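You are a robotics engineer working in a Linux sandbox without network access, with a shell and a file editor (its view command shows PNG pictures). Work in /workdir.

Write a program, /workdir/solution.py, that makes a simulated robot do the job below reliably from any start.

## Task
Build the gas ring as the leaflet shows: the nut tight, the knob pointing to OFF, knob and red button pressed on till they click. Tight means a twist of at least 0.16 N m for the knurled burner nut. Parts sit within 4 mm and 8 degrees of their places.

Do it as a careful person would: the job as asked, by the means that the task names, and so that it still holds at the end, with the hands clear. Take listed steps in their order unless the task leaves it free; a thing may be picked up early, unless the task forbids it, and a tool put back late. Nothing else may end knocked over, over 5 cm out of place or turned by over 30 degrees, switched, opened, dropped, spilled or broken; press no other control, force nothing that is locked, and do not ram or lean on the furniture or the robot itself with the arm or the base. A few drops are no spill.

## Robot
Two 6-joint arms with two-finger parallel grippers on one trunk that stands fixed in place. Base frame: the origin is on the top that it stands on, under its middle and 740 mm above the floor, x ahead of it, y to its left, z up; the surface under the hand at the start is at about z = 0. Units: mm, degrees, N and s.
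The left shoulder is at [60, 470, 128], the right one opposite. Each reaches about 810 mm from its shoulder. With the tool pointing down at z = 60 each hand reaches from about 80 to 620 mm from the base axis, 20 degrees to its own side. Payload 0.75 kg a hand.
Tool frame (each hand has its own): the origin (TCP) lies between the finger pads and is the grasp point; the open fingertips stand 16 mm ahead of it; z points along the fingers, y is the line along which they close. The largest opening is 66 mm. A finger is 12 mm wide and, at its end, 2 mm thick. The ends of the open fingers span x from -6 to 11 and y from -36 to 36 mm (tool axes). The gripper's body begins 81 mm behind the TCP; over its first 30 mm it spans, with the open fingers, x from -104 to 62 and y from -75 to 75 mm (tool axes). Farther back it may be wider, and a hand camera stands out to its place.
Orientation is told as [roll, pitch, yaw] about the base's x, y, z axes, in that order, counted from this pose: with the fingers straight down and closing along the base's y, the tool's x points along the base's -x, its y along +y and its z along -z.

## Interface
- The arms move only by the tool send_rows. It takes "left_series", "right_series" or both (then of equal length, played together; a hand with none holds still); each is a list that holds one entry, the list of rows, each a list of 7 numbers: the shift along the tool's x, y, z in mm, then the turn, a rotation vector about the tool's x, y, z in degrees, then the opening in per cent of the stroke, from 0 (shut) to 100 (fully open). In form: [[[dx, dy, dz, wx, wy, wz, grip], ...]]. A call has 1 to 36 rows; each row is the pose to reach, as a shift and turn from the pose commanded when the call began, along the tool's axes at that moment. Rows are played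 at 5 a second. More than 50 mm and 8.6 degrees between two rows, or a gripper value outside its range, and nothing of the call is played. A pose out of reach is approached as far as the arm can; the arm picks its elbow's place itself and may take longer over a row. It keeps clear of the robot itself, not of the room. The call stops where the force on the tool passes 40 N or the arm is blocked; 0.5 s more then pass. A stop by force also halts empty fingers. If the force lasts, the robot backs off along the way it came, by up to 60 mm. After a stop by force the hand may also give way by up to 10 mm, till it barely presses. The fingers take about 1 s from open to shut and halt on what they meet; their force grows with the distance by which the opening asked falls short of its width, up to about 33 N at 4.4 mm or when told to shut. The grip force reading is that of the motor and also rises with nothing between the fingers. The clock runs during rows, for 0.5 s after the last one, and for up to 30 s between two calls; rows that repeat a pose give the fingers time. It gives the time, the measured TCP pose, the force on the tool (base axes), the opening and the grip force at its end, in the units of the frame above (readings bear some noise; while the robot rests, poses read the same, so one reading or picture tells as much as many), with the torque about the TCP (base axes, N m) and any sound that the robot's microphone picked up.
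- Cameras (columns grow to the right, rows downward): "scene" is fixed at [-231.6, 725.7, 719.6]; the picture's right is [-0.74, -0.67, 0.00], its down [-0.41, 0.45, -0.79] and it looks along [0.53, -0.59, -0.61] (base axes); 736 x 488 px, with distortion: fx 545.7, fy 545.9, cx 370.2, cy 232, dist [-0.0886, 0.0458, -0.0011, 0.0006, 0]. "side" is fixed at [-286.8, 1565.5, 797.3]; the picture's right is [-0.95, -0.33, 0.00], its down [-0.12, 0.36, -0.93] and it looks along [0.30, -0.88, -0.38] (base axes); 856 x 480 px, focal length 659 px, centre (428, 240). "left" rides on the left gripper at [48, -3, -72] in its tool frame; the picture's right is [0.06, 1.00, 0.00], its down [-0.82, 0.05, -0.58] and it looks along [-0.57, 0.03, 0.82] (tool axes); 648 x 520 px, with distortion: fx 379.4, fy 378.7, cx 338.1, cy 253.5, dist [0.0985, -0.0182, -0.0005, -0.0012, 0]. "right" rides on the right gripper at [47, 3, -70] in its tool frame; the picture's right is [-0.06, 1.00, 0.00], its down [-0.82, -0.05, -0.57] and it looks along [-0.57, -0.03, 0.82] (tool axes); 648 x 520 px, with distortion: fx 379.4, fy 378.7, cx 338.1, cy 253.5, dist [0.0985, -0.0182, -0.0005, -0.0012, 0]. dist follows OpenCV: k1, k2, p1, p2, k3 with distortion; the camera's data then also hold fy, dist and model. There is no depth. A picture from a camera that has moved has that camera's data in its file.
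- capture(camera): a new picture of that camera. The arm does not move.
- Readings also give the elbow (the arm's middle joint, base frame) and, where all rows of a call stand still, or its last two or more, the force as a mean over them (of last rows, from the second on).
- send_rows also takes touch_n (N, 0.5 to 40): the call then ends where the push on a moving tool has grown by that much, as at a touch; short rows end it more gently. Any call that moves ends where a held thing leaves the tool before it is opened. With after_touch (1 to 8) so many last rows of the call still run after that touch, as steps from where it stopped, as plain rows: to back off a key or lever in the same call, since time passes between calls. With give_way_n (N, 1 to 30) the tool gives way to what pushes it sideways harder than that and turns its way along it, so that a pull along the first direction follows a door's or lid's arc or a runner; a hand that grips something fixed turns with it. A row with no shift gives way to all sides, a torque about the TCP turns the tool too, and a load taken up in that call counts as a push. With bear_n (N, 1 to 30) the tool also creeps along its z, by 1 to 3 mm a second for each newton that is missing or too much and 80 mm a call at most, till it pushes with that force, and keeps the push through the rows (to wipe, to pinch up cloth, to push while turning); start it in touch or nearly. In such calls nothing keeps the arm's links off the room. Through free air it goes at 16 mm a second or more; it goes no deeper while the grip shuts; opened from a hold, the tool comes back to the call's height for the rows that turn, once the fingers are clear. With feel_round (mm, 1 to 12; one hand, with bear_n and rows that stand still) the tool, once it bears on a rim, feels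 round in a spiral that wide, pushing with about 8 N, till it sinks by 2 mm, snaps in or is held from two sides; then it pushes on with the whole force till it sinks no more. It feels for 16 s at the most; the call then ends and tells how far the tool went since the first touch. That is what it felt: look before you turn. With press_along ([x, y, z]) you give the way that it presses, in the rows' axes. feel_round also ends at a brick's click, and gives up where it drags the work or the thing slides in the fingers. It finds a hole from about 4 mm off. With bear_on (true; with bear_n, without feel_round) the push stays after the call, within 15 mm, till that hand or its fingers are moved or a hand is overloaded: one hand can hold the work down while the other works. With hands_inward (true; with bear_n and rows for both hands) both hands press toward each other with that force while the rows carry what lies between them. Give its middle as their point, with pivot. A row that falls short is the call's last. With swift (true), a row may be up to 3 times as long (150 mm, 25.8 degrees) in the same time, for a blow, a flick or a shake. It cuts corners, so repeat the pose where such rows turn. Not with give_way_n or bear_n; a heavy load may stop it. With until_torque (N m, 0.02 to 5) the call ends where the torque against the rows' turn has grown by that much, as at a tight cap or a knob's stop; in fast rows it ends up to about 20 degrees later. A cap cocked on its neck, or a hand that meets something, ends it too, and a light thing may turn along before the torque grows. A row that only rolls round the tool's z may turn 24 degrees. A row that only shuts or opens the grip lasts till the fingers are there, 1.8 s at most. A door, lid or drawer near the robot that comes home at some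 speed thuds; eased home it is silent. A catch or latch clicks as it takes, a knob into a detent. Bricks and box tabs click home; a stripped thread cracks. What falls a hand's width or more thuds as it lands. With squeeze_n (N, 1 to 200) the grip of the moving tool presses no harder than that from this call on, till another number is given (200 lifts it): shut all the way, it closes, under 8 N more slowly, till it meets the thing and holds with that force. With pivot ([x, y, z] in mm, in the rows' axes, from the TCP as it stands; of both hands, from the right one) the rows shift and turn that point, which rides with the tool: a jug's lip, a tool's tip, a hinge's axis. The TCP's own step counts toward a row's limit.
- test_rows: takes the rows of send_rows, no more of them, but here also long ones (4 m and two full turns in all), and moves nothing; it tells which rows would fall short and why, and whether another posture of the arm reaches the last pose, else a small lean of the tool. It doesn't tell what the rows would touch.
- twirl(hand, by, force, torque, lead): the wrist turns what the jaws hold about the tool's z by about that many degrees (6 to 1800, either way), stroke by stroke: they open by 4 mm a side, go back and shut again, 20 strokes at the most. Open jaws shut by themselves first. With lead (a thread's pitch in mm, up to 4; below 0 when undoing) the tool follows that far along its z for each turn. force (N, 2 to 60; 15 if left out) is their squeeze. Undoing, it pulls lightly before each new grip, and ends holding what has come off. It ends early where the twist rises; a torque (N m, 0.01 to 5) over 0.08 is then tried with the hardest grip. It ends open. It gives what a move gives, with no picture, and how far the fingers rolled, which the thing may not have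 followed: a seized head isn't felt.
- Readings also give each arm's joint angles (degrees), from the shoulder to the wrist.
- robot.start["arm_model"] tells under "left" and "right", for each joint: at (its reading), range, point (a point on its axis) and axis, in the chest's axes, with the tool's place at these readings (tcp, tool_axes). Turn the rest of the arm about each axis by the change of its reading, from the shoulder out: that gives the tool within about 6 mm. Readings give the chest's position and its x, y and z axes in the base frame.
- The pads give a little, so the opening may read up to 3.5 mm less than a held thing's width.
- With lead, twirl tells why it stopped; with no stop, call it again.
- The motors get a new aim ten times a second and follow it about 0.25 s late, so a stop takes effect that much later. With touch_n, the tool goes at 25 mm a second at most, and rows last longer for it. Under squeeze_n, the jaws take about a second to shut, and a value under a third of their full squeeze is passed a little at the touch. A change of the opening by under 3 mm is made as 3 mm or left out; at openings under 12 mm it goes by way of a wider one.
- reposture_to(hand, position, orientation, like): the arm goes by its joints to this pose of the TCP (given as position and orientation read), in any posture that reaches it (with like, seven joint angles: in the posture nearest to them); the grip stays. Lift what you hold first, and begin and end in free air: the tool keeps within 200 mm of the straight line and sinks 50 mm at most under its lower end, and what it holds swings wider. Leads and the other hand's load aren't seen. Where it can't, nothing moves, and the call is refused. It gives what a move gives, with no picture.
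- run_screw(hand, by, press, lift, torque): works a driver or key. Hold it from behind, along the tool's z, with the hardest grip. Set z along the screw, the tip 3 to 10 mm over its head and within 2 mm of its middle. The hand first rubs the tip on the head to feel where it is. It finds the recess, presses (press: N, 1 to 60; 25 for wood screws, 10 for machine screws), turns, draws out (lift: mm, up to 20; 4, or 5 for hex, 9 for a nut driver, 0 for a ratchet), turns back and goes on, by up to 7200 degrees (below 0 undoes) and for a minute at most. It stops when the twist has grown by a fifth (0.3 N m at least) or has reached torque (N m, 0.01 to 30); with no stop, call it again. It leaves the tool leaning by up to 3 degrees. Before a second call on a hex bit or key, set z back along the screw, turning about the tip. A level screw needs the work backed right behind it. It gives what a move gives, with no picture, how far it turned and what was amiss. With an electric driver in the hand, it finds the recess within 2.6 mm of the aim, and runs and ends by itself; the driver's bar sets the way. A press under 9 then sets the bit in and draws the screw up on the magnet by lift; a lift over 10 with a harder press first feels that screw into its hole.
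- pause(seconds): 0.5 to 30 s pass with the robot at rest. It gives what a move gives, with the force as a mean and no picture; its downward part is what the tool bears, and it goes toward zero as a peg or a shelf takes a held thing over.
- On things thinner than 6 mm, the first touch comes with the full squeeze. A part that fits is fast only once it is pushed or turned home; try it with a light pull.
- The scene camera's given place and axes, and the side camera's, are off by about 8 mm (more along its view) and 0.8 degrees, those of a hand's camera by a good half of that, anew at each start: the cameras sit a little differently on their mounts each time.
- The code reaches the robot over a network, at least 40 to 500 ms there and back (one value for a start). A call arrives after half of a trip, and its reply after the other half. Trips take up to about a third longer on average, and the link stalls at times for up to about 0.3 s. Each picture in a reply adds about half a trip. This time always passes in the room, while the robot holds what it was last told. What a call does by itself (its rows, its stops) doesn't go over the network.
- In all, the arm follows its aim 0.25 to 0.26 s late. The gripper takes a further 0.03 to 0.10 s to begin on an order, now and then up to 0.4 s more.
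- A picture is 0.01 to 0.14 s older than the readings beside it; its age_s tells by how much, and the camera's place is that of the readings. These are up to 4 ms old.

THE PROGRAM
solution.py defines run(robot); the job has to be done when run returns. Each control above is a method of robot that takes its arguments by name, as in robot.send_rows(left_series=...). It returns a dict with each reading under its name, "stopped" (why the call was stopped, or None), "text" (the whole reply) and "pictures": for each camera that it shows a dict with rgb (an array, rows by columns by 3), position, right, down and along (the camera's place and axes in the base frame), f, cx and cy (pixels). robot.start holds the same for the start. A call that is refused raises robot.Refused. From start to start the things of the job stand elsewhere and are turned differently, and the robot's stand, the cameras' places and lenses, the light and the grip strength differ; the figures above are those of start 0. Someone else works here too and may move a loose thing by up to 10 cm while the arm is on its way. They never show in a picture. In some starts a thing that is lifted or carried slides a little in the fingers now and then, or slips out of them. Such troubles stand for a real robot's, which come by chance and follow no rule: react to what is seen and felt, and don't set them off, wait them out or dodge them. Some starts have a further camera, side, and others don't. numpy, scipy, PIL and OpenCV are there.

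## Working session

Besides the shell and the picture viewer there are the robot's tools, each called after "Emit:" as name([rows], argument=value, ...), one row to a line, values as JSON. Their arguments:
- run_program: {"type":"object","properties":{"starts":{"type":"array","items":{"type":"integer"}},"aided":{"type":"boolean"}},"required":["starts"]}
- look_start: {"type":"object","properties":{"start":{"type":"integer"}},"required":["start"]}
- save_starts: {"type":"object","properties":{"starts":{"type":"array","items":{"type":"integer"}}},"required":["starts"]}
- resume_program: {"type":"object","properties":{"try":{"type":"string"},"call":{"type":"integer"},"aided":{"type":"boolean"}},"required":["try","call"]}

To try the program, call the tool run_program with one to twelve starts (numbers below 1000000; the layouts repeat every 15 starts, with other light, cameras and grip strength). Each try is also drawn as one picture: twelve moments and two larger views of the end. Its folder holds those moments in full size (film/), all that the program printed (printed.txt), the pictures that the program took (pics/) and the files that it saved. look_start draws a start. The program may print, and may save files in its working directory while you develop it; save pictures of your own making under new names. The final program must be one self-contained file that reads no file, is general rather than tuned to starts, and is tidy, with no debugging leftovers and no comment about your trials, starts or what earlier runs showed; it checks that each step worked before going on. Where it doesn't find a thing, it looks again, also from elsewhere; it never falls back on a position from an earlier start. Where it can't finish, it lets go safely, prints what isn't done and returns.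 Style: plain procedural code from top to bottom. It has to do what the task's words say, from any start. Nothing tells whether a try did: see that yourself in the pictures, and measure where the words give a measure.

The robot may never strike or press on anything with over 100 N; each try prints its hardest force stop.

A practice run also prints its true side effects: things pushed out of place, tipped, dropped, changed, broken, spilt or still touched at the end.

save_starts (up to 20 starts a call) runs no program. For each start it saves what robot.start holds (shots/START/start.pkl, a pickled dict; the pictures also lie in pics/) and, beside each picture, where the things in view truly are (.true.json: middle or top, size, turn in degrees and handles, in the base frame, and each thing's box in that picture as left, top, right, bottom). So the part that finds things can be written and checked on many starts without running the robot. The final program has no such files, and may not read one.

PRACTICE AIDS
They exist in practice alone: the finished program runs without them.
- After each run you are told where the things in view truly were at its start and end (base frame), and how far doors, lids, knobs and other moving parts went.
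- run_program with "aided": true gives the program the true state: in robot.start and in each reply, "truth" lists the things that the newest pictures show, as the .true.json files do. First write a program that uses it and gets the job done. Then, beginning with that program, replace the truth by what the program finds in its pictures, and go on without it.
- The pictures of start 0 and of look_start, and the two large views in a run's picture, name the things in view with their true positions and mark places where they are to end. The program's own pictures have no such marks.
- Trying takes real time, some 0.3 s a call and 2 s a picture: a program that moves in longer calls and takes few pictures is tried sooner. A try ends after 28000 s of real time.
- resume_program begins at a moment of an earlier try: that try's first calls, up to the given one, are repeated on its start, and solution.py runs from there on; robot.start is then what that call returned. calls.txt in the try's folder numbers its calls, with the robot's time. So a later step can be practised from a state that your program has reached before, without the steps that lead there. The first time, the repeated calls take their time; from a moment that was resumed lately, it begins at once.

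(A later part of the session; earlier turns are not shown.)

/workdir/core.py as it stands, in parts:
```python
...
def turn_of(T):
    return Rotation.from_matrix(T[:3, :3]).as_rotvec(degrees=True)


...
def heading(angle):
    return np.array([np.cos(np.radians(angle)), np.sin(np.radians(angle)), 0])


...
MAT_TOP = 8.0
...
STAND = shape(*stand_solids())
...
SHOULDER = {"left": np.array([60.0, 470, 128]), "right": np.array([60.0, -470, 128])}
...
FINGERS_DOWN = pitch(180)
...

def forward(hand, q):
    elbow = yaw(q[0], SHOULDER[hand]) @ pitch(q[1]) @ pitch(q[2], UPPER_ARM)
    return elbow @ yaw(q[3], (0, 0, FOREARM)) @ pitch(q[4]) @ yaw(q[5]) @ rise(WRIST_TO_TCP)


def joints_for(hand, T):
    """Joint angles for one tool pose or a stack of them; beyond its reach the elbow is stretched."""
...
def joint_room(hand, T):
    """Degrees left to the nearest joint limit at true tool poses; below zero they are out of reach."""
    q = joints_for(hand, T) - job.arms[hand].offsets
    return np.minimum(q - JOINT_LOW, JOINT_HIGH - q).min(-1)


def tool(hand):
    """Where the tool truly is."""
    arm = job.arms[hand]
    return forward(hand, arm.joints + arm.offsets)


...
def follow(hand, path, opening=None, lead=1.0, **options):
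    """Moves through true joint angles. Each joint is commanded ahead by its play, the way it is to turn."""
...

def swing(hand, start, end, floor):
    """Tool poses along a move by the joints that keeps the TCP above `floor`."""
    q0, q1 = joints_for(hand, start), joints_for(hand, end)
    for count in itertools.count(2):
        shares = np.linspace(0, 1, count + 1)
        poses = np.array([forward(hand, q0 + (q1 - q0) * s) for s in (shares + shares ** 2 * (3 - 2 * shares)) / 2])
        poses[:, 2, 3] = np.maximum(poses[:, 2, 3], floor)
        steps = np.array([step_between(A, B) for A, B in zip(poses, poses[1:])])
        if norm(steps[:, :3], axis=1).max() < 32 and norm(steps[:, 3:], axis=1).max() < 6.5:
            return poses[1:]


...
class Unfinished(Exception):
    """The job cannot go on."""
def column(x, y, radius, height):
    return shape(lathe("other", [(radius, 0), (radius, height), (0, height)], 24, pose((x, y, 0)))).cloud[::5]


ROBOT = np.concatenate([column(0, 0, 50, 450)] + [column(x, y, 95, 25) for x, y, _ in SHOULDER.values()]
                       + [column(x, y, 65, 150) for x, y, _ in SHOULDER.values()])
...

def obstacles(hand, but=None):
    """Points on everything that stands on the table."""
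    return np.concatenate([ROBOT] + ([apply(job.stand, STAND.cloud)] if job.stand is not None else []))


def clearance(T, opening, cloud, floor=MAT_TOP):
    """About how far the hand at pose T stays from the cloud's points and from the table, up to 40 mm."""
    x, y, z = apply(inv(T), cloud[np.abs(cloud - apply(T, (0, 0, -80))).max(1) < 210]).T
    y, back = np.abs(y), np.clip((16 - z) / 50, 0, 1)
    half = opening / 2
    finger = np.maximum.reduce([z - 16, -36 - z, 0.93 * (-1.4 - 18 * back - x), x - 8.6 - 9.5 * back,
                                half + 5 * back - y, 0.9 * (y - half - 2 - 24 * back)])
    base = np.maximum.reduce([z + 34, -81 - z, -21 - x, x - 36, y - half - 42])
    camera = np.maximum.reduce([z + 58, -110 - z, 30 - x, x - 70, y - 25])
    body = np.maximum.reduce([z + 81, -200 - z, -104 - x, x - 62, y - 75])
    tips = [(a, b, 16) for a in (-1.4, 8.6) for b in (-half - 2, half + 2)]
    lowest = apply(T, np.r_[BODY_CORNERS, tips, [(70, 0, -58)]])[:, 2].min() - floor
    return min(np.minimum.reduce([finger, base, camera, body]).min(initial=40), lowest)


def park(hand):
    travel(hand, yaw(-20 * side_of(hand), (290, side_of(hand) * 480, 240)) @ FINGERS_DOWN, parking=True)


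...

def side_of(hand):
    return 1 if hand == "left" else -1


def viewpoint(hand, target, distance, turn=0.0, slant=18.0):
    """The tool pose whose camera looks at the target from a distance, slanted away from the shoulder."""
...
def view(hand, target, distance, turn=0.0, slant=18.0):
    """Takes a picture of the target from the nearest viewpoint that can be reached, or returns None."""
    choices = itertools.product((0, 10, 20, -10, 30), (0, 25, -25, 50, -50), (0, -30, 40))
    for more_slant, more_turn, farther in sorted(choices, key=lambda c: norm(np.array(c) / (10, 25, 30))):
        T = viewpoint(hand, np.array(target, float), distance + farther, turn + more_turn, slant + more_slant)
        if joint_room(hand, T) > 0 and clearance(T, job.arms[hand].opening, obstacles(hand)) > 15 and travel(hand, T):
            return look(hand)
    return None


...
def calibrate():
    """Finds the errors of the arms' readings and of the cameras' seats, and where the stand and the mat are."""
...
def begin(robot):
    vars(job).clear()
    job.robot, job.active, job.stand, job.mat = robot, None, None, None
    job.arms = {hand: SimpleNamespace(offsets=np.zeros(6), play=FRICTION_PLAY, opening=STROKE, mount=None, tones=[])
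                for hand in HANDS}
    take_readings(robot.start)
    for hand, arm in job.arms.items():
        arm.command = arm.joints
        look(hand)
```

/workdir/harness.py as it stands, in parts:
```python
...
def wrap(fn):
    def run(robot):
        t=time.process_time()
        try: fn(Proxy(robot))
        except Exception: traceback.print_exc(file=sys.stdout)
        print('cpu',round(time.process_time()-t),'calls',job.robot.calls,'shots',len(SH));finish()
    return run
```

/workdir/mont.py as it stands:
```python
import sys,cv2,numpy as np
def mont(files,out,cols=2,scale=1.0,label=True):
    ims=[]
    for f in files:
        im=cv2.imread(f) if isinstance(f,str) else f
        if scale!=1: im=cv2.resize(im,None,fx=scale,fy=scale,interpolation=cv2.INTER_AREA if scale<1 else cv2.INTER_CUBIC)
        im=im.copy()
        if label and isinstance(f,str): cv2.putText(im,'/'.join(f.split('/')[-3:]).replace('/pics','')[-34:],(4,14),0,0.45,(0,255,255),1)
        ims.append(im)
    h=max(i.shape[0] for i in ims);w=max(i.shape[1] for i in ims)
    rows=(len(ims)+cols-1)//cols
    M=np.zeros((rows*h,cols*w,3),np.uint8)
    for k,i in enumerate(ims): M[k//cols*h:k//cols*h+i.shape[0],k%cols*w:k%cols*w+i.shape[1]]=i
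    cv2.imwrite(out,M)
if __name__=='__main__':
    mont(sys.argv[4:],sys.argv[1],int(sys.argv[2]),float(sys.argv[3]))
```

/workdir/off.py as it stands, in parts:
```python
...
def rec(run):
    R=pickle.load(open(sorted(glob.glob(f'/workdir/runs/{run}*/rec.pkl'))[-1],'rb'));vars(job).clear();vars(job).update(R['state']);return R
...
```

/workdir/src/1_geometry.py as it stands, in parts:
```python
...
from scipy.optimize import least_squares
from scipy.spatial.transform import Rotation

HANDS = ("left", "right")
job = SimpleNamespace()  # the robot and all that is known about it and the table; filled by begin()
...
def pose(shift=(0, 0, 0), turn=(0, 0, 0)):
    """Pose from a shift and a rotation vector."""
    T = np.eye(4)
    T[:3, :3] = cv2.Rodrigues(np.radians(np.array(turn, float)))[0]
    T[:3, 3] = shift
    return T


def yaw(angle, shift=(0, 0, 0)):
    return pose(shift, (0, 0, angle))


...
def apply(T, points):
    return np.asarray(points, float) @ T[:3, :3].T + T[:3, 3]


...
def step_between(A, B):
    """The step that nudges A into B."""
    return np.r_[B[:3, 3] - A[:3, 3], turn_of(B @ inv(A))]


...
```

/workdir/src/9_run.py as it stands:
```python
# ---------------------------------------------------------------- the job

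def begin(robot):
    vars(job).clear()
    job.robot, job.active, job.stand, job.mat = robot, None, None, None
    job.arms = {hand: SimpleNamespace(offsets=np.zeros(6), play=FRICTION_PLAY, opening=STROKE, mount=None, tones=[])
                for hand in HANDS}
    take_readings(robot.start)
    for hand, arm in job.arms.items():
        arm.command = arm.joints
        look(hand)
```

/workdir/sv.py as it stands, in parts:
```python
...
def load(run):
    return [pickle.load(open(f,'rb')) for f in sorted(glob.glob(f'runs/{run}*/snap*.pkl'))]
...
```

View /workdir/v/a.png

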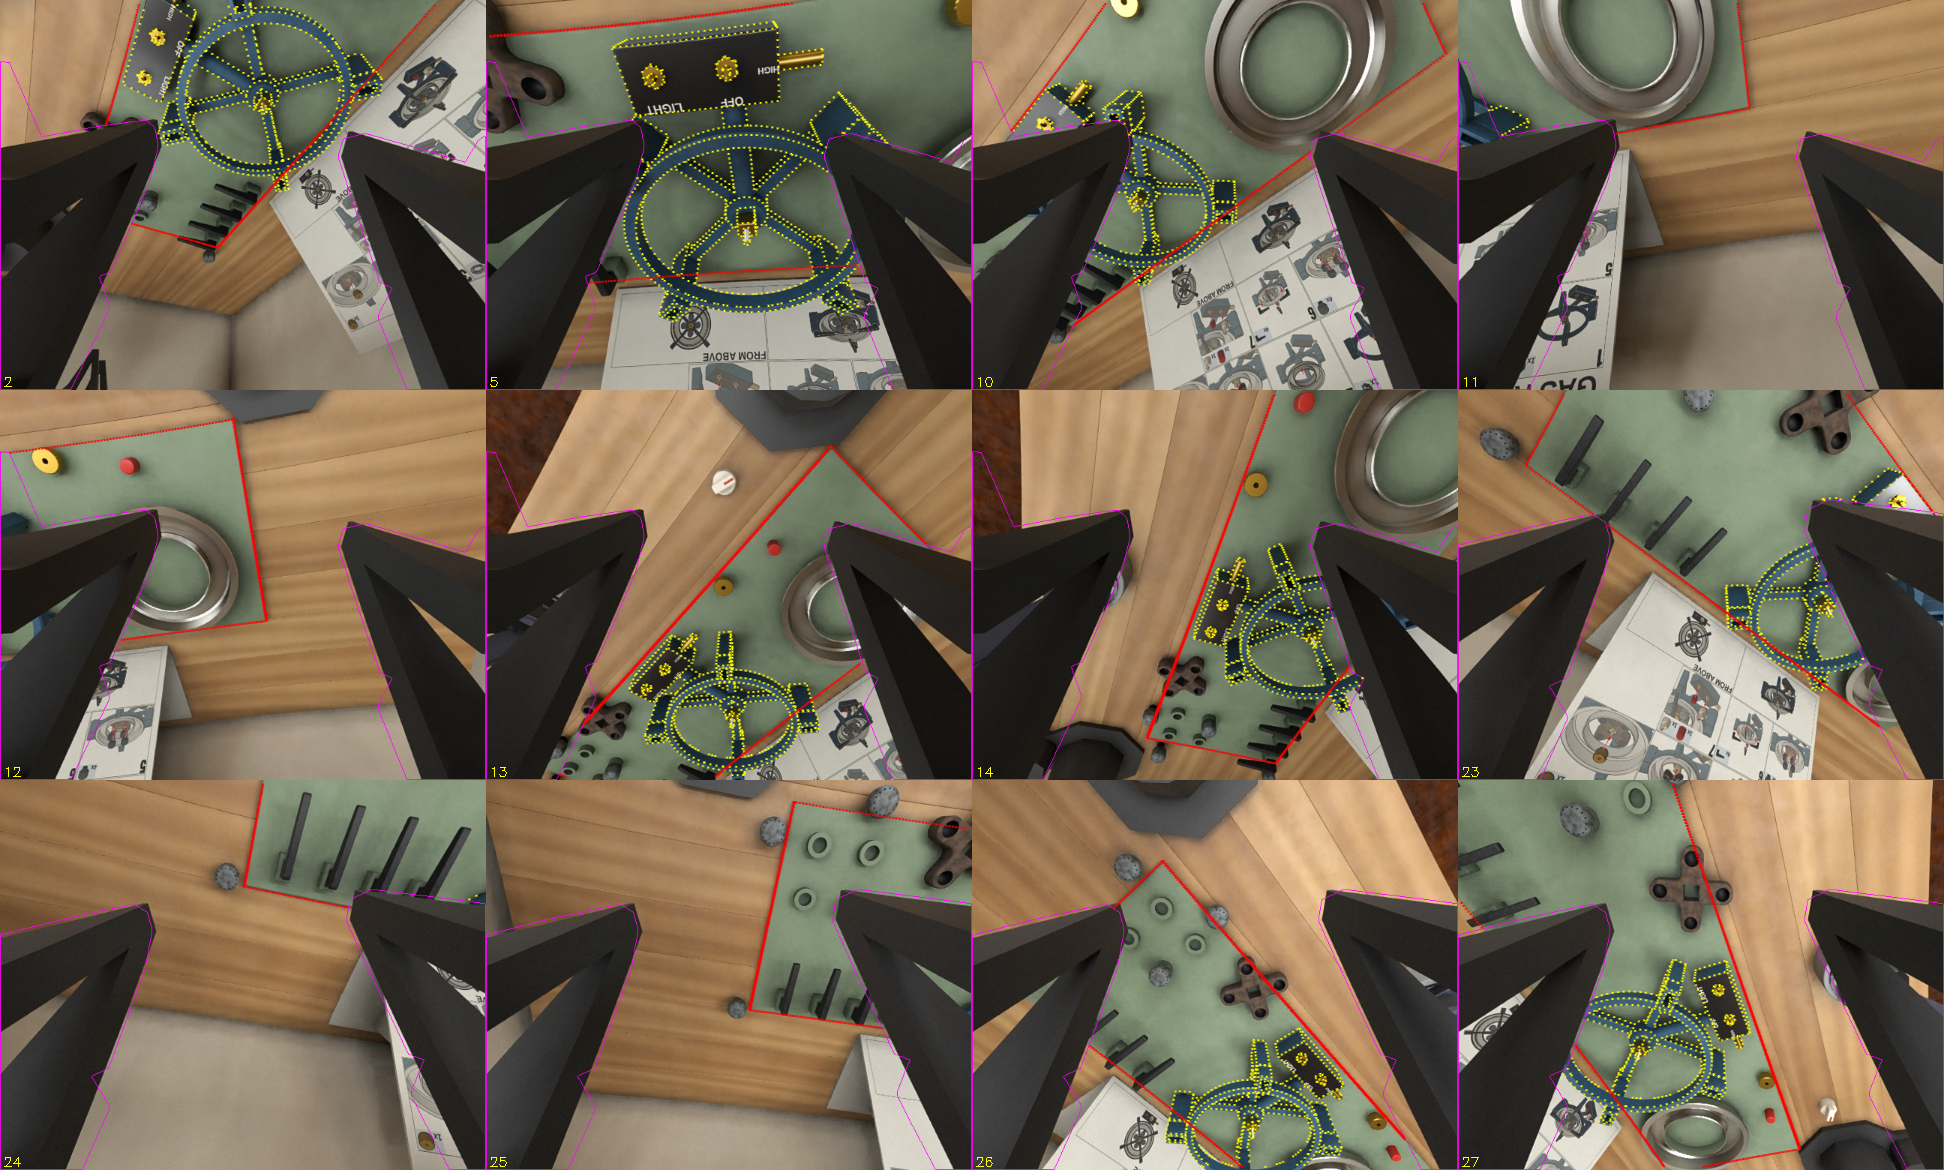

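```bash
cd /workdir; python - <<'E'
import re
s=open('src/3_arms.py').read()
a=s.index('def swing(')
s=s[:a]+'''def swing(hand, start, end, height):
    """Tool poses along a move by the joints that rises to at least `height` between its ends."""
    q0, q1 = joints_for(hand, start), joints_for(hand, end)
    count = 2
    while True:
        even = np.linspace(0, 1, count + 1)
        shares = (even + even ** 2 * (3 - 2 * even)) / 2
        poses = np.array([forward(hand, q0 + (q1 - q0) * share) for share in shares])
        ramps = np.minimum(start[2, 3] + 700 * shares, end[2, 3] + 700 * (1 - shares))
        poses[:, 2, 3] = np.maximum(poses[:, 2, 3], np.minimum(ramps, height))
        steps = np.array([step_between(A, B) for A, B in zip(poses, poses[1:])])
        excess = max(norm(steps[:, :3], axis=1).max() / 32, norm(steps[:, 3:], axis=1).max() / 6.5)
        if excess <= 1:
            return poses[1:]
        count = int(count * excess) + 1
'''
open('src/3_arms.py','w').write(s)
s=open('src/5_room.py').read()
a=s.index('def obstacles(');b=s.index('def clearance(')
s=s[:a]+'''def obstacles(but=None):
    """Points on everything that stands on the table, but for one part."""
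    clouds = [ROBOT, *job.scenery]
    clouds += [apply(job.stand, STAND.cloud)] if job.stand is not None else []
    clouds += [apply(part.pose, part.kind.mesh.cloud) for part in job.parts if part is not but and not part.held]
    return np.concatenate(clouds)


'''+s[b:]
a=s.index('def park(')
s=s[:a]+'''def way_to(hand, T):
    """Tool poses along the lowest way to T that keeps the hand and its load clear of everything, or None."""
    arm, start, cloud = job.arms[hand], tool(hand), obstacles()
    tree = cKDTree(cloud) if arm.load else None

    def room(P):
        gap = clearance(P, arm.opening, cloud)
        if arm.load:
            carried = apply(P @ arm.grasp, arm.load.kind.mesh.cloud[::4])
            gap = min(gap, tree.query(carried, distance_upper_bound=40)[0].min(), carried[:, 2].min() - MAT_TOP)
        return gap

    needed = min(15, room(start) - 2, room(T) - 2)
    lowest = min(start[2, 3], T[2, 3])
    for height in np.arange(lowest, max(lowest + 1, 300), 25):
        poses = swing(hand, start, T, height)
        if joint_room(hand, poses).min() > -4 and all(room(P) >= needed for P in poses):
            return poses
    return None


def home(hand):
    return yaw(-15 * side_of(hand), (300, side_of(hand) * 480, 240)) @ FINGERS_DOWN


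def go(hand, T):
    """Takes the hand to T, by way of a high pose on its own side if there is no straight way."""
    for stop in (None, home(hand)):
        if stop is not None and (poses := way_to(hand, stop)) is not None:
            follow(hand, joints_for(hand, poses))
        if (poses := way_to(hand, T)) is not None:
            return follow(hand, joints_for(hand, poses))["done"]
    return False


def travel(hand, T):
    """Like go, after the other hand has made room."""
    other = HANDS[1 - HANDS.index(hand)]
    if norm(tool(other)[:3, 3] - home(other)[:3, 3]) > 40 and not go(other, home(other)):
        raise Unfinished(f"the {other} hand cannot make room")
    return go(hand, T)
'''
open('src/5_room.py','w').write(s)
s=open('src/6_survey.py').read().replace('obstacles(hand)','obstacles()').replace('''def side_of(hand):
    return 1 if hand == "left" else -1


''','');open('src/6_survey.py','w').write(s)
s=open('src/3_arms.py').read().replace('def forward(','''def side_of(hand):
    return 1 if hand == "left" else -1


def forward(''',1);open('src/3_arms.py','w').write(s)
s=open('src/1_geometry.py').read().replace('from scipy.spatial.transform','from scipy.spatial import cKDTree\nfrom scipy.spatial.transform');open('src/1_geometry.py','w').write(s)
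s=open('src/9_run.py').read().replace('''None, None, None
''','''None, None, None
    job.parts, job.scenery = [], []
''').replace('job.active, job.stand, job.mat = robot, None, None, None','job.stand, job.mat = robot, None, None').replace('mount=None, tones=[])','mount=None, tones=[], load=None)');open('src/9_run.py','w').write(s)
E
cat > solution.py <<'E'
import sys; sys.path.insert(0,'/workdir')
from harness import *
from core import *
def main(robot):
    begin(robot)
    shots=calibrate()
    x,step,ag,terms=job.debug
    print((x+step)[:24].reshape(2,12),(x+step)[24:],'agree',ag[:16,0].round(2).min(),len(ag))
    T={}
    for n,l in robot.truth.items():
        for c,t in l: T[(n,tuple(t['centre']))]=t
    things=[t for t in T.values() if t['name'].split()[-1] not in('stand','board','leaflet')]
    for t in things:
        c=t['centre'];job.scenery.append(column(c[0],c[1],max(t['size'][:2])/2,t['foot_top_z'][1]))
    lf=[t for t in T.values() if 'leaflet' in t['name']][0]['centre']
    job.scenery.append(np.array([(lf[0]-95+190*s,lf[1]+y,265*s) for s in np.linspace(0,1,30) for y in np.arange(-215,216,10)]))
    for hand in('right','left'):
        for t in sorted([t for t in things if t['centre'][1]*side_of(hand)>0],key=lambda t:t['centre'][0]):
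            job.tag=t['name'].split()[-1];more={'ring':110,'cross':20,'support':10}.get(job.tag,0)
            if job.tag=='support' and t['centre'][1] in(-218,-276): continue
            for dist,turn,sl in((165,0,18),(165,25*side_of(hand),45)):
                if view(hand,t['centre'],dist+more,turn,sl) is None: print('no view',t['name'],t['centre'])
run=wrap(main)
E
python build.py; python -c "import solution"
```

```text
(no output)
```

Emit:
run_program(starts=[0,1,5,6,7,8,10,13,14,18,29,42], aided=true)

```text
start 0: the simulator could not run this start; take another

start 1: the program ran to its end; ended at 212 s after 102 calls; force stops 0; side effects: none; picture: runs/009_start1/film.png
truly, at the start (base frame, mm): gas ring stand middle [318.0, 31.0, 48.0], turned -87.0 degrees; steel drip ring middle [342.0, 285.0, 21.0], turned -90.0 degrees; burner cross middle [232.0, -175.0, 18.0], turned -90.0 degrees; burner head middle [158.0, -303.0, 25.0], turned -57.0 degrees; burner head middle [308.0, -341.0, 25.0], turned -84.0 degrees; burner head middle [231.0, -401.0, 17.0], turned 16.0 degrees; burner head middle [515.0, -264.0, 17.0], turned -90.0 degrees; pan support middle [388.0, -160.0, 28.0], turned 0.0 degrees; pan support middle [388.0, -218.0, 29.0], turned 0.0 degrees; pan support middle [388.0, -276.0, 29.0], turned 0.0 degrees; pan support middle [388.0, -334.0, 29.0], turned 0.0 degrees; knurled burner nut middle [159.0, 226.0, 16.0], turned 7.0 degrees; gas knob middle [274.0, 459.0, 13.0], turned -147.0 degrees; igniter button middle [215.0, 239.0, 18.0], turned -66.0 degrees; green parts board middle [307.0, 20.0, 14.0], turned -90.0 degrees; gas ring leaflet middle [581.0, 36.0, 133.0], turned -91.0 degrees
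truly, at the end (base frame, mm): gas ring stand middle [318.0, 31.0, 48.0], turned -87.0 degrees; steel drip ring middle [342.0, 285.0, 21.0], turned -90.0 degrees; burner cross middle [232.0, -175.0, 18.0], turned -90.0 degrees; burner head middle [158.0, -303.0, 25.0], turned -57.0 degrees; burner head middle [308.0, -341.0, 25.0], turned -84.0 degrees; burner head middle [231.0, -401.0, 17.0], turned 16.0 degrees; burner head middle [515.0, -264.0, 17.0], turned -90.0 degrees; pan support middle [388.0, -160.0, 28.0], turned 0.0 degrees; pan support middle [388.0, -218.0, 29.0], turned 0.0 degrees; pan support middle [388.0, -276.0, 29.0], turned 0.0 degrees; pan support middle [388.0, -334.0, 29.0], turned 0.0 degrees; knurled burner nut middle [159.0, 226.0, 16.0], turned 7.0 degrees; gas knob middle [274.0, 459.0, 13.0], turned -147.0 degrees; igniter button middle [215.0, 239.0, 18.0], turned -66.0 degrees; green parts board middle [307.0, 20.0, 14.0], turned -90.0 degrees; gas ring leaflet middle [581.0, 36.0, 133.0], turned -91.0 degrees
[[ 0.99 -0.29  0.14 -1.3   0.43 -2.51  0.69 -2.81 -4.74 -0.53 -0.34  0.13]
 [-0.01 -0.23  0.31  1.01 -1.8  -1.12  0.31  0.38 -3.67 -0.15 -0.05  0.19]] [348.7   35.15   3.69 311.3   21.64   0.4 ] agree 0.63 48
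cpu 74 calls 102 shots 50

start 5: the program ran to its end; ended at 260 s after 105 calls; force stops 0; side effects: none; picture: runs/009_start5/film.png
truly, at the start (base frame, mm): gas ring stand middle [302.0, 20.0, 48.0], turned -90.0 degrees; steel drip ring middle [342.0, 285.0, 21.0], turned -90.0 degrees; burner cross middle [348.0, -425.0, 14.0], turned 166.0 degrees; burner head middle [238.0, -262.0, 25.0], turned 124.0 degrees; burner head middle [134.0, -157.0, 15.0], turned 91.0 degrees; burner head middle [115.0, -323.0, 17.0], turned 147.0 degrees; burner head middle [236.0, -190.0, 25.0], turned -94.0 degrees; pan support middle [388.0, -160.0, 28.0], turned 0.0 degrees; pan support middle [388.0, -218.0, 29.0], turned 0.0 degrees; pan support middle [388.0, -276.0, 29.0], turned 0.0 degrees; pan support middle [388.0, -334.0, 29.0], turned 0.0 degrees; knurled burner nut middle [197.0, 268.0, 16.0], turned 151.0 degrees; gas knob middle [206.0, 458.0, 13.0], turned -159.0 degrees; igniter button middle [299.0, 151.0, 18.0], turned 103.0 degrees; green parts board middle [307.0, 20.0, 14.0], turned -90.0 degrees; gas ring leaflet middle [570.0, -8.0, 133.0], turned -90.0 degrees
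truly, at the end (base frame, mm): gas ring stand middle [302.0, 20.0, 48.0], turned -90.0 degrees; steel drip ring middle [342.0, 285.0, 21.0], turned -90.0 degrees; burner cross middle [348.0, -425.0, 14.0], turned 166.0 degrees; burner head middle [238.0, -262.0, 25.0], turned 124.0 degrees; burner head middle [134.0, -157.0, 15.0], turned 91.0 degrees; burner head middle [115.0, -323.0, 17.0], turned 147.0 degrees; burner head middle [236.0, -190.0, 25.0], turned -94.0 degrees; pan support middle [388.0, -160.0, 28.0], turned 0.0 degrees; pan support middle [388.0, -218.0, 29.0], turned 0.0 degrees; pan support middle [388.0, -276.0, 29.0], turned 0.0 degrees; pan support middle [388.0, -334.0, 29.0], turned 0.0 degrees; knurled burner nut middle [197.0, 268.0, 16.0], turned 151.0 degrees; gas knob middle [206.0, 458.0, 13.0], turned -159.0 degrees; igniter button middle [299.0, 151.0, 18.0], turned 103.0 degrees; green parts board middle [307.0, 20.0, 14.0], turned -90.0 degrees
[[ 1.43 -0.78  0.75 -2.1   0.11  0.48  5.96  2.4   4.28 -0.22  0.2   0.21]
 [ 1.66  0.14  0.35 -3.33 -3.35 -0.41 -0.21  1.31  1.26 -0.31 -0.27  0.31]] [ 333.24   23.06    0.61  313.58 -185.9     0.73] agree 0.58 48
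cpu 76 calls 105 shots 50

start 6: the simulator could not run this start; take another

start 7: the program did not end by itself; ended at 84 s after 56 calls; force stops 0; side effects: none; picture: runs/009_start7/film.png
truly, at the start (base frame, mm): gas ring stand middle [304.0, 41.0, 48.0], turned -96.0 degrees; steel drip ring middle [342.0, 285.0, 21.0], turned -90.0 degrees; burner cross middle [161.0, -174.0, 18.0], turned -100.0 degrees; burner head middle [147.0, -280.0, 17.0], turned -30.0 degrees; burner head middle [468.0, -319.0, 17.0], turned -83.0 degrees; burner head middle [163.0, -333.0, 25.0], turned -96.0 degrees; burner head middle [327.0, -436.0, 17.0], turned -137.0 degrees; pan support middle [388.0, -160.0, 28.0], turned 0.0 degrees; pan support middle [388.0, -218.0, 29.0], turned 0.0 degrees; pan support middle [388.0, -276.0, 29.0], turned 0.0 degrees; pan support middle [388.0, -334.0, 29.0], turned 0.0 degrees; knurled burner nut middle [179.0, 203.0, 16.0], turned 157.0 degrees; gas knob middle [-4.0, 312.0, 13.0], turned 31.0 degrees; igniter button middle [136.0, 249.0, 9.0], turned 89.0 degrees
truly, at the end (base frame, mm): gas ring stand middle [304.0, 41.0, 48.0], turned -96.0 degrees; steel drip ring middle [342.0, 285.0, 21.0], turned -90.0 degrees; burner cross middle [161.0, -174.0, 18.0], turned -100.0 degrees; burner head middle [147.0, -280.0, 17.0], turned -30.0 degrees; burner head middle [468.0, -319.0, 17.0], turned -83.0 degrees; burner head middle [163.0, -333.0, 25.0], turned -96.0 degrees; burner head middle [327.0, -436.0, 17.0], turned -137.0 degrees; pan support middle [388.0, -160.0, 28.0], turned 0.0 degrees; pan support middle [388.0, -218.0, 29.0], turned 0.0 degrees; pan support middle [388.0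, -276.0, 29.0], turned 0.0 degrees; pan support middle [388.0, -334.0, 29.0], turned 0.0 degrees; knurled burner nut middle [179.0, 203.0, 16.0], turned 157.0 degrees; gas knob middle [-4.0, 312.0, 13.0], turned 31.0 degrees; igniter button middle [136.0, 249.0, 9.0], turned 89.0 degrees; green parts board middle [307.0, 20.0, 14.0], turned -90.0 degrees

start 8: the program ran to its end; ended at 258 s after 101 calls; force stops 0; side effects: none; picture: runs/009_start8/film.png
truly, at the start (base frame, mm): gas ring stand middle [302.0, 20.0, 48.0], turned -90.0 degrees; steel drip ring middle [342.0, 285.0, 21.0], turned -90.0 degrees; burner cross middle [161.0, -197.0, 18.0], turned 48.0 degrees; burner head middle [126.0, -313.0, 17.0], turned -40.0 degrees; burner head middle [291.0, -379.0, 25.0], turned 51.0 degrees; burner head middle [203.0, -360.0, 25.0], turned 160.0 degrees; burner head middle [285.0, -212.0, 25.0], turned -151.0 degrees; pan support middle [388.0, -160.0, 28.0], turned 0.0 degrees; pan support middle [388.0, -218.0, 29.0], turned 0.0 degrees; pan support middle [388.0, -276.0, 29.0], turned 0.0 degrees; pan support middle [388.0, -334.0, 29.0], turned 0.0 degrees; knurled burner nut middle [148.0, 237.0, 13.0], turned 95.0 degrees; gas knob middle [147.0, 295.0, 18.0], turned -126.0 degrees; igniter button middle [197.0, 266.0, 18.0], turned -120.0 degrees; green parts board middle [307.0, 20.0, 14.0], turned -90.0 degrees; gas ring leaflet middle [574.0, 51.0, 133.0], turned -89.0 degrees
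truly, at the end (base frame, mm): gas ring stand middle [302.0, 20.0, 48.0], turned -90.0 degrees; steel drip ring middle [342.0, 285.0, 21.0], turned -90.0 degrees; burner cross middle [161.0, -197.0, 18.0], turned 48.0 degrees; burner head middle [126.0, -313.0, 17.0], turned -40.0 degrees; burner head middle [291.0, -379.0, 25.0], turned 51.0 degrees; burner head middle [203.0, -360.0, 25.0], turned 160.0 degrees; burner head middle [285.0, -212.0, 25.0], turned -151.0 degrees; pan support middle [388.0, -160.0, 28.0], turned 0.0 degrees; pan support middle [388.0, -218.0, 29.0], turned 0.0 degrees; pan support middle [388.0, -276.0, 29.0], turned 0.0 degrees; pan support middle [388.0, -334.0, 29.0], turned 0.0 degrees; knurled burner nut middle [148.0, 237.0, 13.0], turned 95.0 degrees; gas knob middle [147.0, 295.0, 18.0], turned -126.0 degrees; igniter button middle [197.0, 266.0, 18.0], turned -120.0 degrees; green parts board middle [307.0, 20.0, 14.0], turned -90.0 degrees; gas ring leaflet middle [574.0, 51.0, 133.0], turned -89.0 degrees
[[ 0.62  0.08  0.01 -0.94  2.14  1.89  0.39 -1.07  6.64 -0.24 -0.15  0.28]
 [ 1.48  0.27  0.06 -4.    0.72 -1.79 -2.77  1.1  -0.23  0.26 -0.95 -0.29]] [ 324.66   19.76    0.44  304.22 -191.14    0.4 ] agree 0.72 48
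cpu 76 calls 101 shots 50

start 10: the program ran to its end; ended at 234 s after 103 calls; force stops 0; side effects: none; picture: runs/009_start10/film.png
truly, at the start (base frame, mm): gas ring stand middle [290.0, 46.0, 48.0], turned -95.0 degrees; steel drip ring middle [342.0, 285.0, 21.0], turned -90.0 degrees; burner cross middle [149.0, -166.0, 17.0], turned 14.0 degrees; burner head middle [228.0, -369.0, 25.0], turned -1.0 degrees; burner head middle [303.0, -418.0, 17.0], turned -18.0 degrees; burner head middle [177.0, -372.0, 25.0], turned 13.0 degrees; burner head middle [456.0, -422.0, 17.0], turned -2.0 degrees; pan support middle [388.0, -160.0, 28.0], turned 0.0 degrees; pan support middle [388.0, -218.0, 29.0], turned 0.0 degrees; pan support middle [388.0, -276.0, 29.0], turned 0.0 degrees; pan support middle [388.0, -334.0, 29.0], turned 0.0 degrees; knurled burner nut middle [189.0, 210.0, 16.0], turned -90.0 degrees; gas knob middle [190.0, 450.0, 13.0], turned 163.0 degrees; igniter button middle [216.0, 263.0, 18.0], turned -96.0 degrees; green parts board middle [307.0, 20.0, 14.0], turned -90.0 degrees; gas ring leaflet middle [580.0, 105.0, 133.0], turned -90.0 degrees
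truly, at the end (base frame, mm): gas ring stand middle [290.0, 46.0, 48.0], turned -95.0 degrees; steel drip ring middle [342.0, 285.0, 21.0], turned -90.0 degrees; burner cross middle [149.0, -166.0, 17.0], turned 14.0 degrees; burner head middle [228.0, -369.0, 25.0], turned -1.0 degrees; burner head middle [303.0, -418.0, 17.0], turned -18.0 degrees; burner head middle [177.0, -372.0, 25.0], turned 13.0 degrees; burner head middle [456.0, -422.0, 17.0], turned -2.0 degrees; pan support middle [388.0, -160.0, 28.0], turned 0.0 degrees; pan support middle [388.0, -218.0, 29.0], turned 0.0 degrees; pan support middle [388.0, -276.0, 29.0], turned 0.0 degrees; pan support middle [388.0, -334.0, 29.0], turned 0.0 degrees; knurled burner nut middle [189.0, 210.0, 16.0], turned -90.0 degrees; gas knob middle [190.0, 450.0, 13.0], turned 163.0 degrees; igniter button middle [216.0, 263.0, 18.0], turned -96.0 degrees; green parts board middle [307.0, 20.0, 14.0], turned -90.0 degrees; gas ring leaflet middle [580.0, 105.0, 133.0], turned -90.0 degrees
[[-0.84 -0.08 -0.04  1.12 -1.93  0.43  2.26  5.57  3.05 -0.08  0.22 -0.07]
 [-0.13 -0.3   0.31 -1.23  0.08 -1.33 -1.82 -1.65 -3.32  0.03  0.07  0.21]] [ 320.91   42.     -5.06  309.52 -182.03   -0.42] agree 0.71 48
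   [93 send_rows] left hand out of reach, approached as far as the arm can: row 3 (row 3: the arm would meet the robot's body; short by 13.0 mm and 2.0 degrees)
   [94 send_rows] left hand out of reach, approached as far as the arm can: row 1 (row 1: the arm would meet the robot's body; short by 19.0 mm and 6.0 degrees)
no view gas knob [190.0, 450.0, 13.0]
cpu 73 calls 103 shots 49

start 13: the simulator could not run this start; take another

start 14: the program ran to its end; ended at 271 s after 105 calls; force stops 0; side effects: none; picture: runs/009_start14/film.png
truly, at the start (base frame, mm): gas ring stand middle [302.0, 20.0, 48.0], turned -90.0 degrees; steel drip ring middle [342.0, 285.0, 21.0], turned -90.0 degrees; burner cross middle [269.0, -174.0, 18.0], turned 91.0 degrees; burner head middle [106.0, -318.0, 17.0], turned -5.0 degrees; burner head middle [464.0, -401.0, 17.0], turned 170.0 degrees; burner head middle [198.0, -298.0, 25.0], turned 57.0 degrees; burner head middle [347.0, -438.0, 17.0], turned -102.0 degrees; pan support middle [388.0, -160.0, 28.0], turned 0.0 degrees; pan support middle [388.0, -218.0, 29.0], turned 0.0 degrees; pan support middle [388.0, -276.0, 29.0], turned 0.0 degrees; pan support middle [388.0, -334.0, 29.0], turned 0.0 degrees; knurled burner nut middle [201.0, 237.0, 16.0], turned -109.0 degrees; gas knob middle [56.0, 304.0, 13.0], turned 15.0 degrees; igniter button middle [205.0, 292.0, 18.0], turned -143.0 degrees; green parts board middle [307.0, 20.0, 14.0], turned -90.0 degrees; gas ring leaflet middle [580.0, 16.0, 133.0], turned -90.0 degrees
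truly, at the end (base frame, mm): gas ring stand middle [302.0, 20.0, 48.0], turned -90.0 degrees; steel drip ring middle [342.0, 285.0, 21.0], turned -90.0 degrees; burner cross middle [269.0, -174.0, 18.0], turned 91.0 degrees; burner head middle [106.0, -318.0, 17.0], turned -5.0 degrees; burner head middle [464.0, -401.0, 17.0], turned 170.0 degrees; burner head middle [198.0, -298.0, 25.0], turned 57.0 degrees; burner head middle [347.0, -438.0, 17.0], turned -102.0 degrees; pan support middle [388.0, -160.0, 28.0], turned 0.0 degrees; pan support middle [388.0, -218.0, 29.0], turned 0.0 degrees; pan support middle [388.0, -276.0, 29.0], turned 0.0 degrees; pan support middle [388.0, -334.0, 29.0], turned 0.0 degrees; knurled burner nut middle [190.0, 174.0, 16.0], turned -110.0 degrees; gas knob middle [56.0, 304.0, 13.0], turned 15.0 degrees; igniter button middle [205.0, 292.0, 18.0], turned -143.0 degrees; green parts board middle [307.0, 20.0, 14.0], turned -90.0 degrees
[[ -0.6    0.16  -0.11   2.84   0.65   1.97  -0.61  -1.06 -14.04   0.07   0.18   0.15]
 [  0.69   0.    -0.12  -1.13  -0.42   2.65   2.73   1.78   0.78  -0.51   0.32   0.04]] [ 328.61   21.93    0.37  308.01 -187.52    0.38] agree 0.6 48
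   [88 send_rows] left hand out of reach, approached as far as the arm can: row 16 (row 16: the arm would meet the robot's body; short by 13.0 mm and 2.0 degrees)
   [89 send_rows] left hand out of reach, approached as far as the arm can: row 1 (row 1: the arm would meet the robot's body; short by 23.0 mm and 1.0 degrees)
   [90 send_rows] left hand out of reach, approached as far as the arm can: row 1 (row 1: the arm would meet the robot's body; short by 13.0 mm and 5.0 degrees)
   [91 send_rows] left hand out of reach, approached as far as the arm can: row 1 (row 1: the arm would meet the robot's body; short by 6.0 mm and 6.0 degrees)
cpu 82 calls 105 shots 50

start 18: the program ran to its end; ended at 296 s after 104 calls; force stops 0; side effects: none; picture: runs/009_start18/film.png
truly, at the start (base frame, mm): gas ring stand middle [301.0, 20.0, 48.0], turned -90.0 degrees; steel drip ring middle [309.0, 362.0, 21.0], turned -92.0 degrees; burner cross middle [243.0, -192.0, 18.0], turned 114.0 degrees; burner head middle [242.0, -300.0, 25.0], turned 0.0 degrees; burner head middle [196.0, -422.0, 17.0], turned 41.0 degrees; burner head middle [111.0, -298.0, 17.0], turned 42.0 degrees; burner head middle [295.0, -416.0, 17.0], turned 126.0 degrees; pan support middle [388.0, -160.0, 28.0], turned 0.0 degrees; pan support middle [388.0, -218.0, 29.0], turned 0.0 degrees; pan support middle [388.0, -276.0, 29.0], turned 0.0 degrees; pan support middle [388.0, -334.0, 29.0], turned 0.0 degrees; knurled burner nut middle [228.0, 198.0, 16.0], turned 85.0 degrees; gas knob middle [47.0, 295.0, 13.0], turned -145.0 degrees; igniter button middle [146.0, 171.0, 10.0], turned -58.0 degrees
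truly, at the end (base frame, mm): gas ring stand middle [301.0, 20.0, 48.0], turned -90.0 degrees; steel drip ring middle [309.0, 362.0, 21.0], turned -92.0 degrees; burner cross middle [243.0, -192.0, 18.0], turned 114.0 degrees; burner head middle [242.0, -300.0, 25.0], turned 0.0 degrees; burner head middle [196.0, -422.0, 17.0], turned 41.0 degrees; burner head middle [111.0, -298.0, 17.0], turned 42.0 degrees; burner head middle [295.0, -416.0, 17.0], turned 126.0 degrees; pan support middle [388.0, -160.0, 28.0], turned 0.0 degrees; pan support middle [388.0, -218.0, 29.0], turned 0.0 degrees; pan support middle [388.0, -276.0, 29.0], turned 0.0 degrees; pan support middle [388.0, -334.0, 29.0], turned 0.0 degrees; knurled burner nut middle [228.0, 198.0, 16.0], turned 85.0 degrees; gas knob middle [47.0, 295.0, 13.0], turned -145.0 degrees; igniter button middle [146.0, 171.0, 10.0], turned -58.0 degrees; green parts board middle [307.0, 20.0, 14.0], turned -90.0 degrees
[[ 0.33 -0.31 -0.01 -0.21  1.66  4.74  2.51 -0.53  0.8  -0.17  0.43  0.05]
 [ 0.45  0.14 -0.02 -0.94  0.29 -1.42  4.06 -6.45  0.09  0.14 -0.5  -0.24]] [ 326.87   20.78    0.14  306.17 -196.43    0.35] agree 0.65 48
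cpu 75 calls 104 shots 50

start 29: the program ran to its end; ended at 251 s after 105 calls; force stops 0; side effects: none; picture: runs/009_start29/film.png
truly, at the start (base frame, mm): gas ring stand middle [301.0, 20.0, 48.0], turned -90.0 degrees; steel drip ring middle [342.0, 285.0, 21.0], turned -90.0 degrees; burner cross middle [269.0, -174.0, 18.0], turned 91.0 degrees; burner head middle [106.0, -318.0, 17.0], turned -5.0 degrees; burner head middle [464.0, -401.0, 17.0], turned 170.0 degrees; burner head middle [198.0, -298.0, 25.0], turned 57.0 degrees; burner head middle [347.0, -438.0, 17.0], turned -102.0 degrees; pan support middle [388.0, -160.0, 28.0], turned 0.0 degrees; pan support middle [388.0, -218.0, 29.0], turned 0.0 degrees; pan support middle [388.0, -276.0, 29.0], turned 0.0 degrees; pan support middle [388.0, -334.0, 29.0], turned 0.0 degrees; knurled burner nut middle [201.0, 237.0, 16.0], turned -109.0 degrees; gas knob middle [56.0, 304.0, 13.0], turned 15.0 degrees; igniter button middle [205.0, 292.0, 18.0], turned -143.0 degrees
truly, at the end (base frame, mm): gas ring stand middle [301.0, 20.0, 48.0], turned -90.0 degrees; steel drip ring middle [342.0, 285.0, 21.0], turned -90.0 degrees; burner cross middle [269.0, -174.0, 18.0], turned 91.0 degrees; burner head middle [106.0, -318.0, 17.0], turned -5.0 degrees; burner head middle [464.0, -401.0, 17.0], turned 170.0 degrees; burner head middle [198.0, -298.0, 25.0], turned 57.0 degrees; burner head middle [347.0, -438.0, 17.0], turned -102.0 degrees; pan support middle [388.0, -160.0, 28.0], turned 0.0 degrees; pan support middle [388.0, -218.0, 29.0], turned 0.0 degrees; pan support middle [388.0, -276.0, 29.0], turned 0.0 degrees; pan support middle [388.0, -334.0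, 29.0], turned 0.0 degrees; knurled burner nut middle [201.0, 237.0, 16.0], turned -109.0 degrees; gas knob middle [56.0, 304.0, 13.0], turned 15.0 degrees; igniter button middle [205.0, 292.0, 18.0], turned -143.0 degrees; green parts board middle [307.0, 20.0, 14.0], turned -90.0 degrees
[[-0.53 -0.04  0.22  2.82  0.4   2.16  2.28  5.98  4.93 -0.2  -0.13 -0.32]
 [ 0.7  -0.   -0.17 -1.15 -0.45  2.48  2.    0.71  6.3  -0.38  0.35 -0.68]] [ 328.67   22.08    0.4   308.04 -206.33    0.33] agree 0.63 48
   [88 send_rows] left hand out of reach, approached as far as the arm can: row 16 (row 16: the arm would meet the robot's body; short by 12.0 mm and 2.0 degrees)
   [89 send_rows] left hand out of reach, approached as far as the arm can: row 1 (row 1: the arm would meet the robot's body; short by 22.0 mm and 1.0 degrees)
   [90 send_rows] left hand out of reach, approached as far as the arm can: row 1 (row 1: the arm would meet the robot's body; short by 14.0 mm and 6.0 degrees)
   [91 send_rows] left hand out of reach, approached as far as the arm can: row 1 (row 1: the arm would meet the robot's body; short by 6.0 mm and 6.0 degrees)
cpu 77 calls 105 shots 50

start 42: the program ran to its end; ended at 263 s after 104 calls; force stops 0; side effects: none; picture: runs/009_start42/film.png
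truly, at the start (base frame, mm): gas ring stand middle [294.0, 55.0, 48.0], turned -91.0 degrees; steel drip ring middle [343.0, 377.0, 21.0], turned 1.0 degrees; burner cross middle [259.0, -188.0, 18.0], turned 81.0 degrees; burner head middle [198.0, -399.0, 17.0], turned 54.0 degrees; burner head middle [410.0, -373.0, 25.0], turned -104.0 degrees; burner head middle [108.0, -285.0, 17.0], turned 34.0 degrees; burner head middle [355.0, -413.0, 17.0], turned -75.0 degrees; pan support middle [388.0, -160.0, 28.0], turned 0.0 degrees; pan support middle [388.0, -218.0, 29.0], turned 0.0 degrees; pan support middle [388.0, -276.0, 29.0], turned 0.0 degrees; pan support middle [388.0, -334.0, 29.0], turned 0.0 degrees; knurled burner nut middle [239.0, 226.0, 16.0], turned -172.0 degrees; gas knob middle [196.0, 379.0, 21.0], turned -33.0 degrees; igniter button middle [166.0, 291.0, 18.0], turned -104.0 degrees; green parts board middle [307.0, 20.0, 14.0], turned -90.0 degrees
truly, at the end (base frame, mm): gas ring stand middle [294.0, 55.0, 48.0], turned -91.0 degrees; steel drip ring middle [343.0, 377.0, 21.0], turned 1.0 degrees; burner cross middle [259.0, -188.0, 18.0], turned 81.0 degrees; burner head middle [198.0, -399.0, 17.0], turned 54.0 degrees; burner head middle [410.0, -373.0, 25.0], turned -104.0 degrees; burner head middle [108.0, -285.0, 17.0], turned 34.0 degrees; burner head middle [355.0, -413.0, 17.0], turned -75.0 degrees; pan support middle [388.0, -160.0, 28.0], turned 0.0 degrees; pan support middle [388.0, -218.0, 29.0], turned 0.0 degrees; pan support middle [388.0, -276.0, 29.0], turned 0.0 degrees; pan support middle [388.0, -334.0, 29.0], turned 0.0 degrees; knurled burner nut middle [239.0, 226.0, 16.0], turned -172.0 degrees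; gas knob middle [196.0, 379.0, 21.0], turned -33.0 degrees; igniter button middle [166.0, 291.0, 18.0], turned -104.0 degrees; green parts board middle [307.0, 20.0, 14.0], turned -90.0 degrees
[[ 1.84 -0.67  0.58 -3.89  1.56  3.85 -3.87 -2.5   5.99  0.09  0.3   0.04]
 [-0.21 -0.43  0.5   0.87  0.11 -0.85 -3.76 -7.94 -4.61 -0.81 -0.03  0.12]] [ 318.28   56.23   -0.9   305.9  -176.22    0.16] agree 0.55 48
cpu 75 calls 104 shots 50
```

```bash
cd /workdir; export OMP_NUM_THREADS=1; ls runs runs/009_start7; tail -3 runs/009_start7/printed.txt; du -sh runs; df -h . | tail -1; free -m; ls -l --time-style=full-iso runs/009*/rec.pkl | cut -c30-; python - <<'E'
from off import *
for run in('009_start10','009_start14'):
    R=rec(run)
    for c,n,kw,r in R['log']:
        if 'out of reach' in r['text']:
            T=pose(r['left_position']);T[:3,:3]=Rotation.from_euler('xyz',r['left_orientation'],degrees=True).as_matrix();T=T@FINGERS_DOWN
            print(c,T[:3,3],joints_for('left',T),'wrist',apply(T,(0,0,-199.7)),'body',apply(T,(0,0,-81)))
E
```

```text
runs:
002_start2
003_start9
004_start9
005_start9
006_start7
008_start2
009_start0
009_start1
009_start10
009_start13
009_start14
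009_start18
009_start29
009_start42
009_start5
009_start6
009_start7
009_start8

runs/009_start7:
calls.txt
film
film.png
pics
printed.txt
solution.py
673M	runs
/dev/vda        252G  2.3G   79G   3% /
               total        used        free      shared  buff/cache   available
Mem:            3984         358        3380          13         469        3626
Swap:              0           0           0
7755 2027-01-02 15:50:09.445693915 +0000 runs/009_start1/rec.pkl
6461 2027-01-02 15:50:49.089695363 +0000 runs/009_start10/rec.pkl
4624 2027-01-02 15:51:01.085695802 +0000 runs/009_start14/rec.pkl
4910 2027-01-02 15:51:15.233696319 +0000 runs/009_start18/rec.pkl
3579 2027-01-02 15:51:02.465695852 +0000 runs/009_start29/rec.pkl
1323 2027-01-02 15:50:44.481695195 +0000 runs/009_start42/rec.pkl
2703 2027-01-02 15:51:02.745695863 +0000 runs/009_start5/rec.pkl
8445 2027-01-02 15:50:43.033695142 +0000 runs/009_start8/rec.pkl
93 [148.1 366.2 102.6] [ -80.79   -7.88  138.59   20.65   92.8  -155.03] wrist [ 99.34 227.45 237.7 ] body [128.32 309.92 157.4 ]
94 [148.1 366.2 102.5] [ -80.79   -7.86  138.6    20.65   92.78 -155.04] wrist [ 99.34 227.45 237.6 ] body [128.32 309.92 157.3 ]
88 [ 15.  322.8  96. ] [-135.07  -26.79  145.94   21.98   75.75 -129.22] wrist [-67.69 342.64 276.69] body [-18.54 330.85 169.29]
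89 [ 15.  322.8  95.8] [-135.07  -26.76  145.97   21.98   75.71 -129.24] wrist [-67.69 342.64 276.49] body [-18.54 330.85 169.09]
90 [ 15.  322.8  95.8] [-135.07  -26.76  145.97   21.98   75.71 -129.24] wrist [-67.69 342.64 276.49] body [-18.54 330.85 169.09]
91 [ 15.  322.8  95.8] [-135.07  -26.76  145.97   21.98   75.71 -129.24] wrist [-67.69 342.64 276.49] body [-18.54 330.85 169.09]
```

```bash
cd /workdir; rm -rf runs/009_*/pics runs/009_*/film; cat > solution.py <<'E'
import sys,os; sys.path.insert(0,'/workdir')
from harness import *
from core import *
import re
def main(robot):
    print({k:v for k,v in os.environ.items() if 'THREADS' in k},cv2.getNumThreads())
    begin(robot);rng=np.random.default_rng(1);h='left';out=[]
    follow(h,joints_for(h,swing(h,tool(h),yaw(-45,(290,240,200))@FINGERS_DOWN,200)))
    O=inv(forward(h,job.arms[h].command))
    for k in range(500):
        b=rng.uniform(-120,20) if k<400 else None;z=rng.uniform(12,130) if k%2 else rng.uniform(12,40)
        Rm=pose(turn=heading(rng.uniform(0,360))*rng.uniform(0,45)*(k%4>0))@yaw(rng.uniform(-150,150))@FINGERS_DOWN
        if b is not None: P=[yaw(b,SHOULDER[h]*(1,1,0)+heading(b)*r+(0,0,z))@Rm for r in np.arange(290,50,-7)]
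        else: b=rng.uniform(0,110);P=[yaw(-80,heading(b)*r+(0,0,z))@Rm for r in np.arange(290,50,-7)]
        if joint_room(h,P[0])<0: continue
        rows=[[*map(float,(O@T)[:3,3]),*map(float,turn_of(O@T)),100] for T in P]
        t=robot.test_rows(left_series=[rows])['text'];out.append((P,t))
        if k<3: print(t[:600])
    pickle.dump(out,open('probe.pkl','wb'))
run=wrap(main)
E
```

```text
(no output)
```

Emit:
run_program(starts=[2], aided=true)

```text
start 2: the program ran to its end; ended at 53 s after 483 calls; force stops 0; side effects: none; picture: runs/010_start2/film.png
truly, at the start (base frame, mm): gas ring stand middle [302.0, 20.0, 48.0], turned -90.0 degrees; steel drip ring middle [342.0, 285.0, 21.0], turned -90.0 degrees; burner cross middle [177.0, -168.0, 18.0], turned 68.0 degrees; burner head middle [191.0, -400.0, 17.0], turned -58.0 degrees; burner head middle [262.0, -275.0, 25.0], turned -90.0 degrees; burner head middle [147.0, -286.0, 17.0], turned -8.0 degrees; burner head middle [446.0, -403.0, 17.0], turned -122.0 degrees; pan support middle [388.0, -160.0, 28.0], turned 0.0 degrees; pan support middle [388.0, -218.0, 29.0], turned 0.0 degrees; pan support middle [388.0, -276.0, 29.0], turned 0.0 degrees; pan support middle [388.0, -334.0, 29.0], turned 0.0 degrees; knurled burner nut middle [172.0, 189.0, 16.0], turned 87.0 degrees; gas knob middle [81.0, 304.0, 13.0], turned -20.0 degrees; igniter button middle [189.0, 282.0, 18.0], turned -90.0 degrees; green parts board middle [307.0, 20.0, 14.0], turned -90.0 degrees; gas ring leaflet middle [577.0, 26.0, 133.0], turned -91.0 degrees
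truly, at the end (base frame, mm): gas ring stand middle [302.0, 20.0, 48.0], turned -90.0 degrees; steel drip ring middle [342.0, 285.0, 21.0], turned -90.0 degrees; burner cross middle [177.0, -168.0, 18.0], turned 68.0 degrees; burner head middle [191.0, -400.0, 17.0], turned -58.0 degrees; burner head middle [262.0, -275.0, 25.0], turned -90.0 degrees; burner head middle [147.0, -286.0, 17.0], turned -8.0 degrees; burner head middle [446.0, -403.0, 17.0], turned -122.0 degrees; pan support middle [388.0, -160.0, 28.0], turned 0.0 degrees; pan support middle [388.0, -218.0, 29.0], turned 0.0 degrees; pan support middle [388.0, -276.0, 29.0], turned 0.0 degrees; pan support middle [388.0, -334.0, 29.0], turned 0.0 degrees; knurled burner nut middle [172.0, 189.0, 16.0], turned 87.0 degrees; gas knob middle [81.0, 304.0, 13.0], turned -20.0 degrees; igniter button middle [189.0, 282.0, 18.0], turned -90.0 degrees; green parts board middle [307.0, 20.0, 14.0], turned -90.0 degrees; gas ring leaflet middle [577.0, 26.0, 133.0], turned -91.0 degrees
{'OPENBLAS_NUM_THREADS': '1', 'OMP_NUM_THREADS': '1'} 2
left hand would fall short: row 19, 20, 21, 22, 23, 24, 25, 26, 27, 28, 29, 30, 31, 32, 33, 34, 35 (row 19: the arm would meet the robot's body; short by 9.0 mm and 0.0 degrees; no clear posture reaches the last pose from here)
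left hand would fall short: row 30, 31, 32, 33, 34, 35 (row 30: the arm would meet the robot's body; short by 4.0 mm and 0.0 degrees; no clear posture reaches the last pose from here)
left hand would fall short: row 22, 23, 24, 25, 26, 27, 28, 29, 30, 31, 32, 33, 34, 35 (row 22: the arm would meet the robot's body; short by 7.0 mm and 0.0 degrees; no clear posture reaches the last pose from here)
cpu 3 calls 483 shots 2
```

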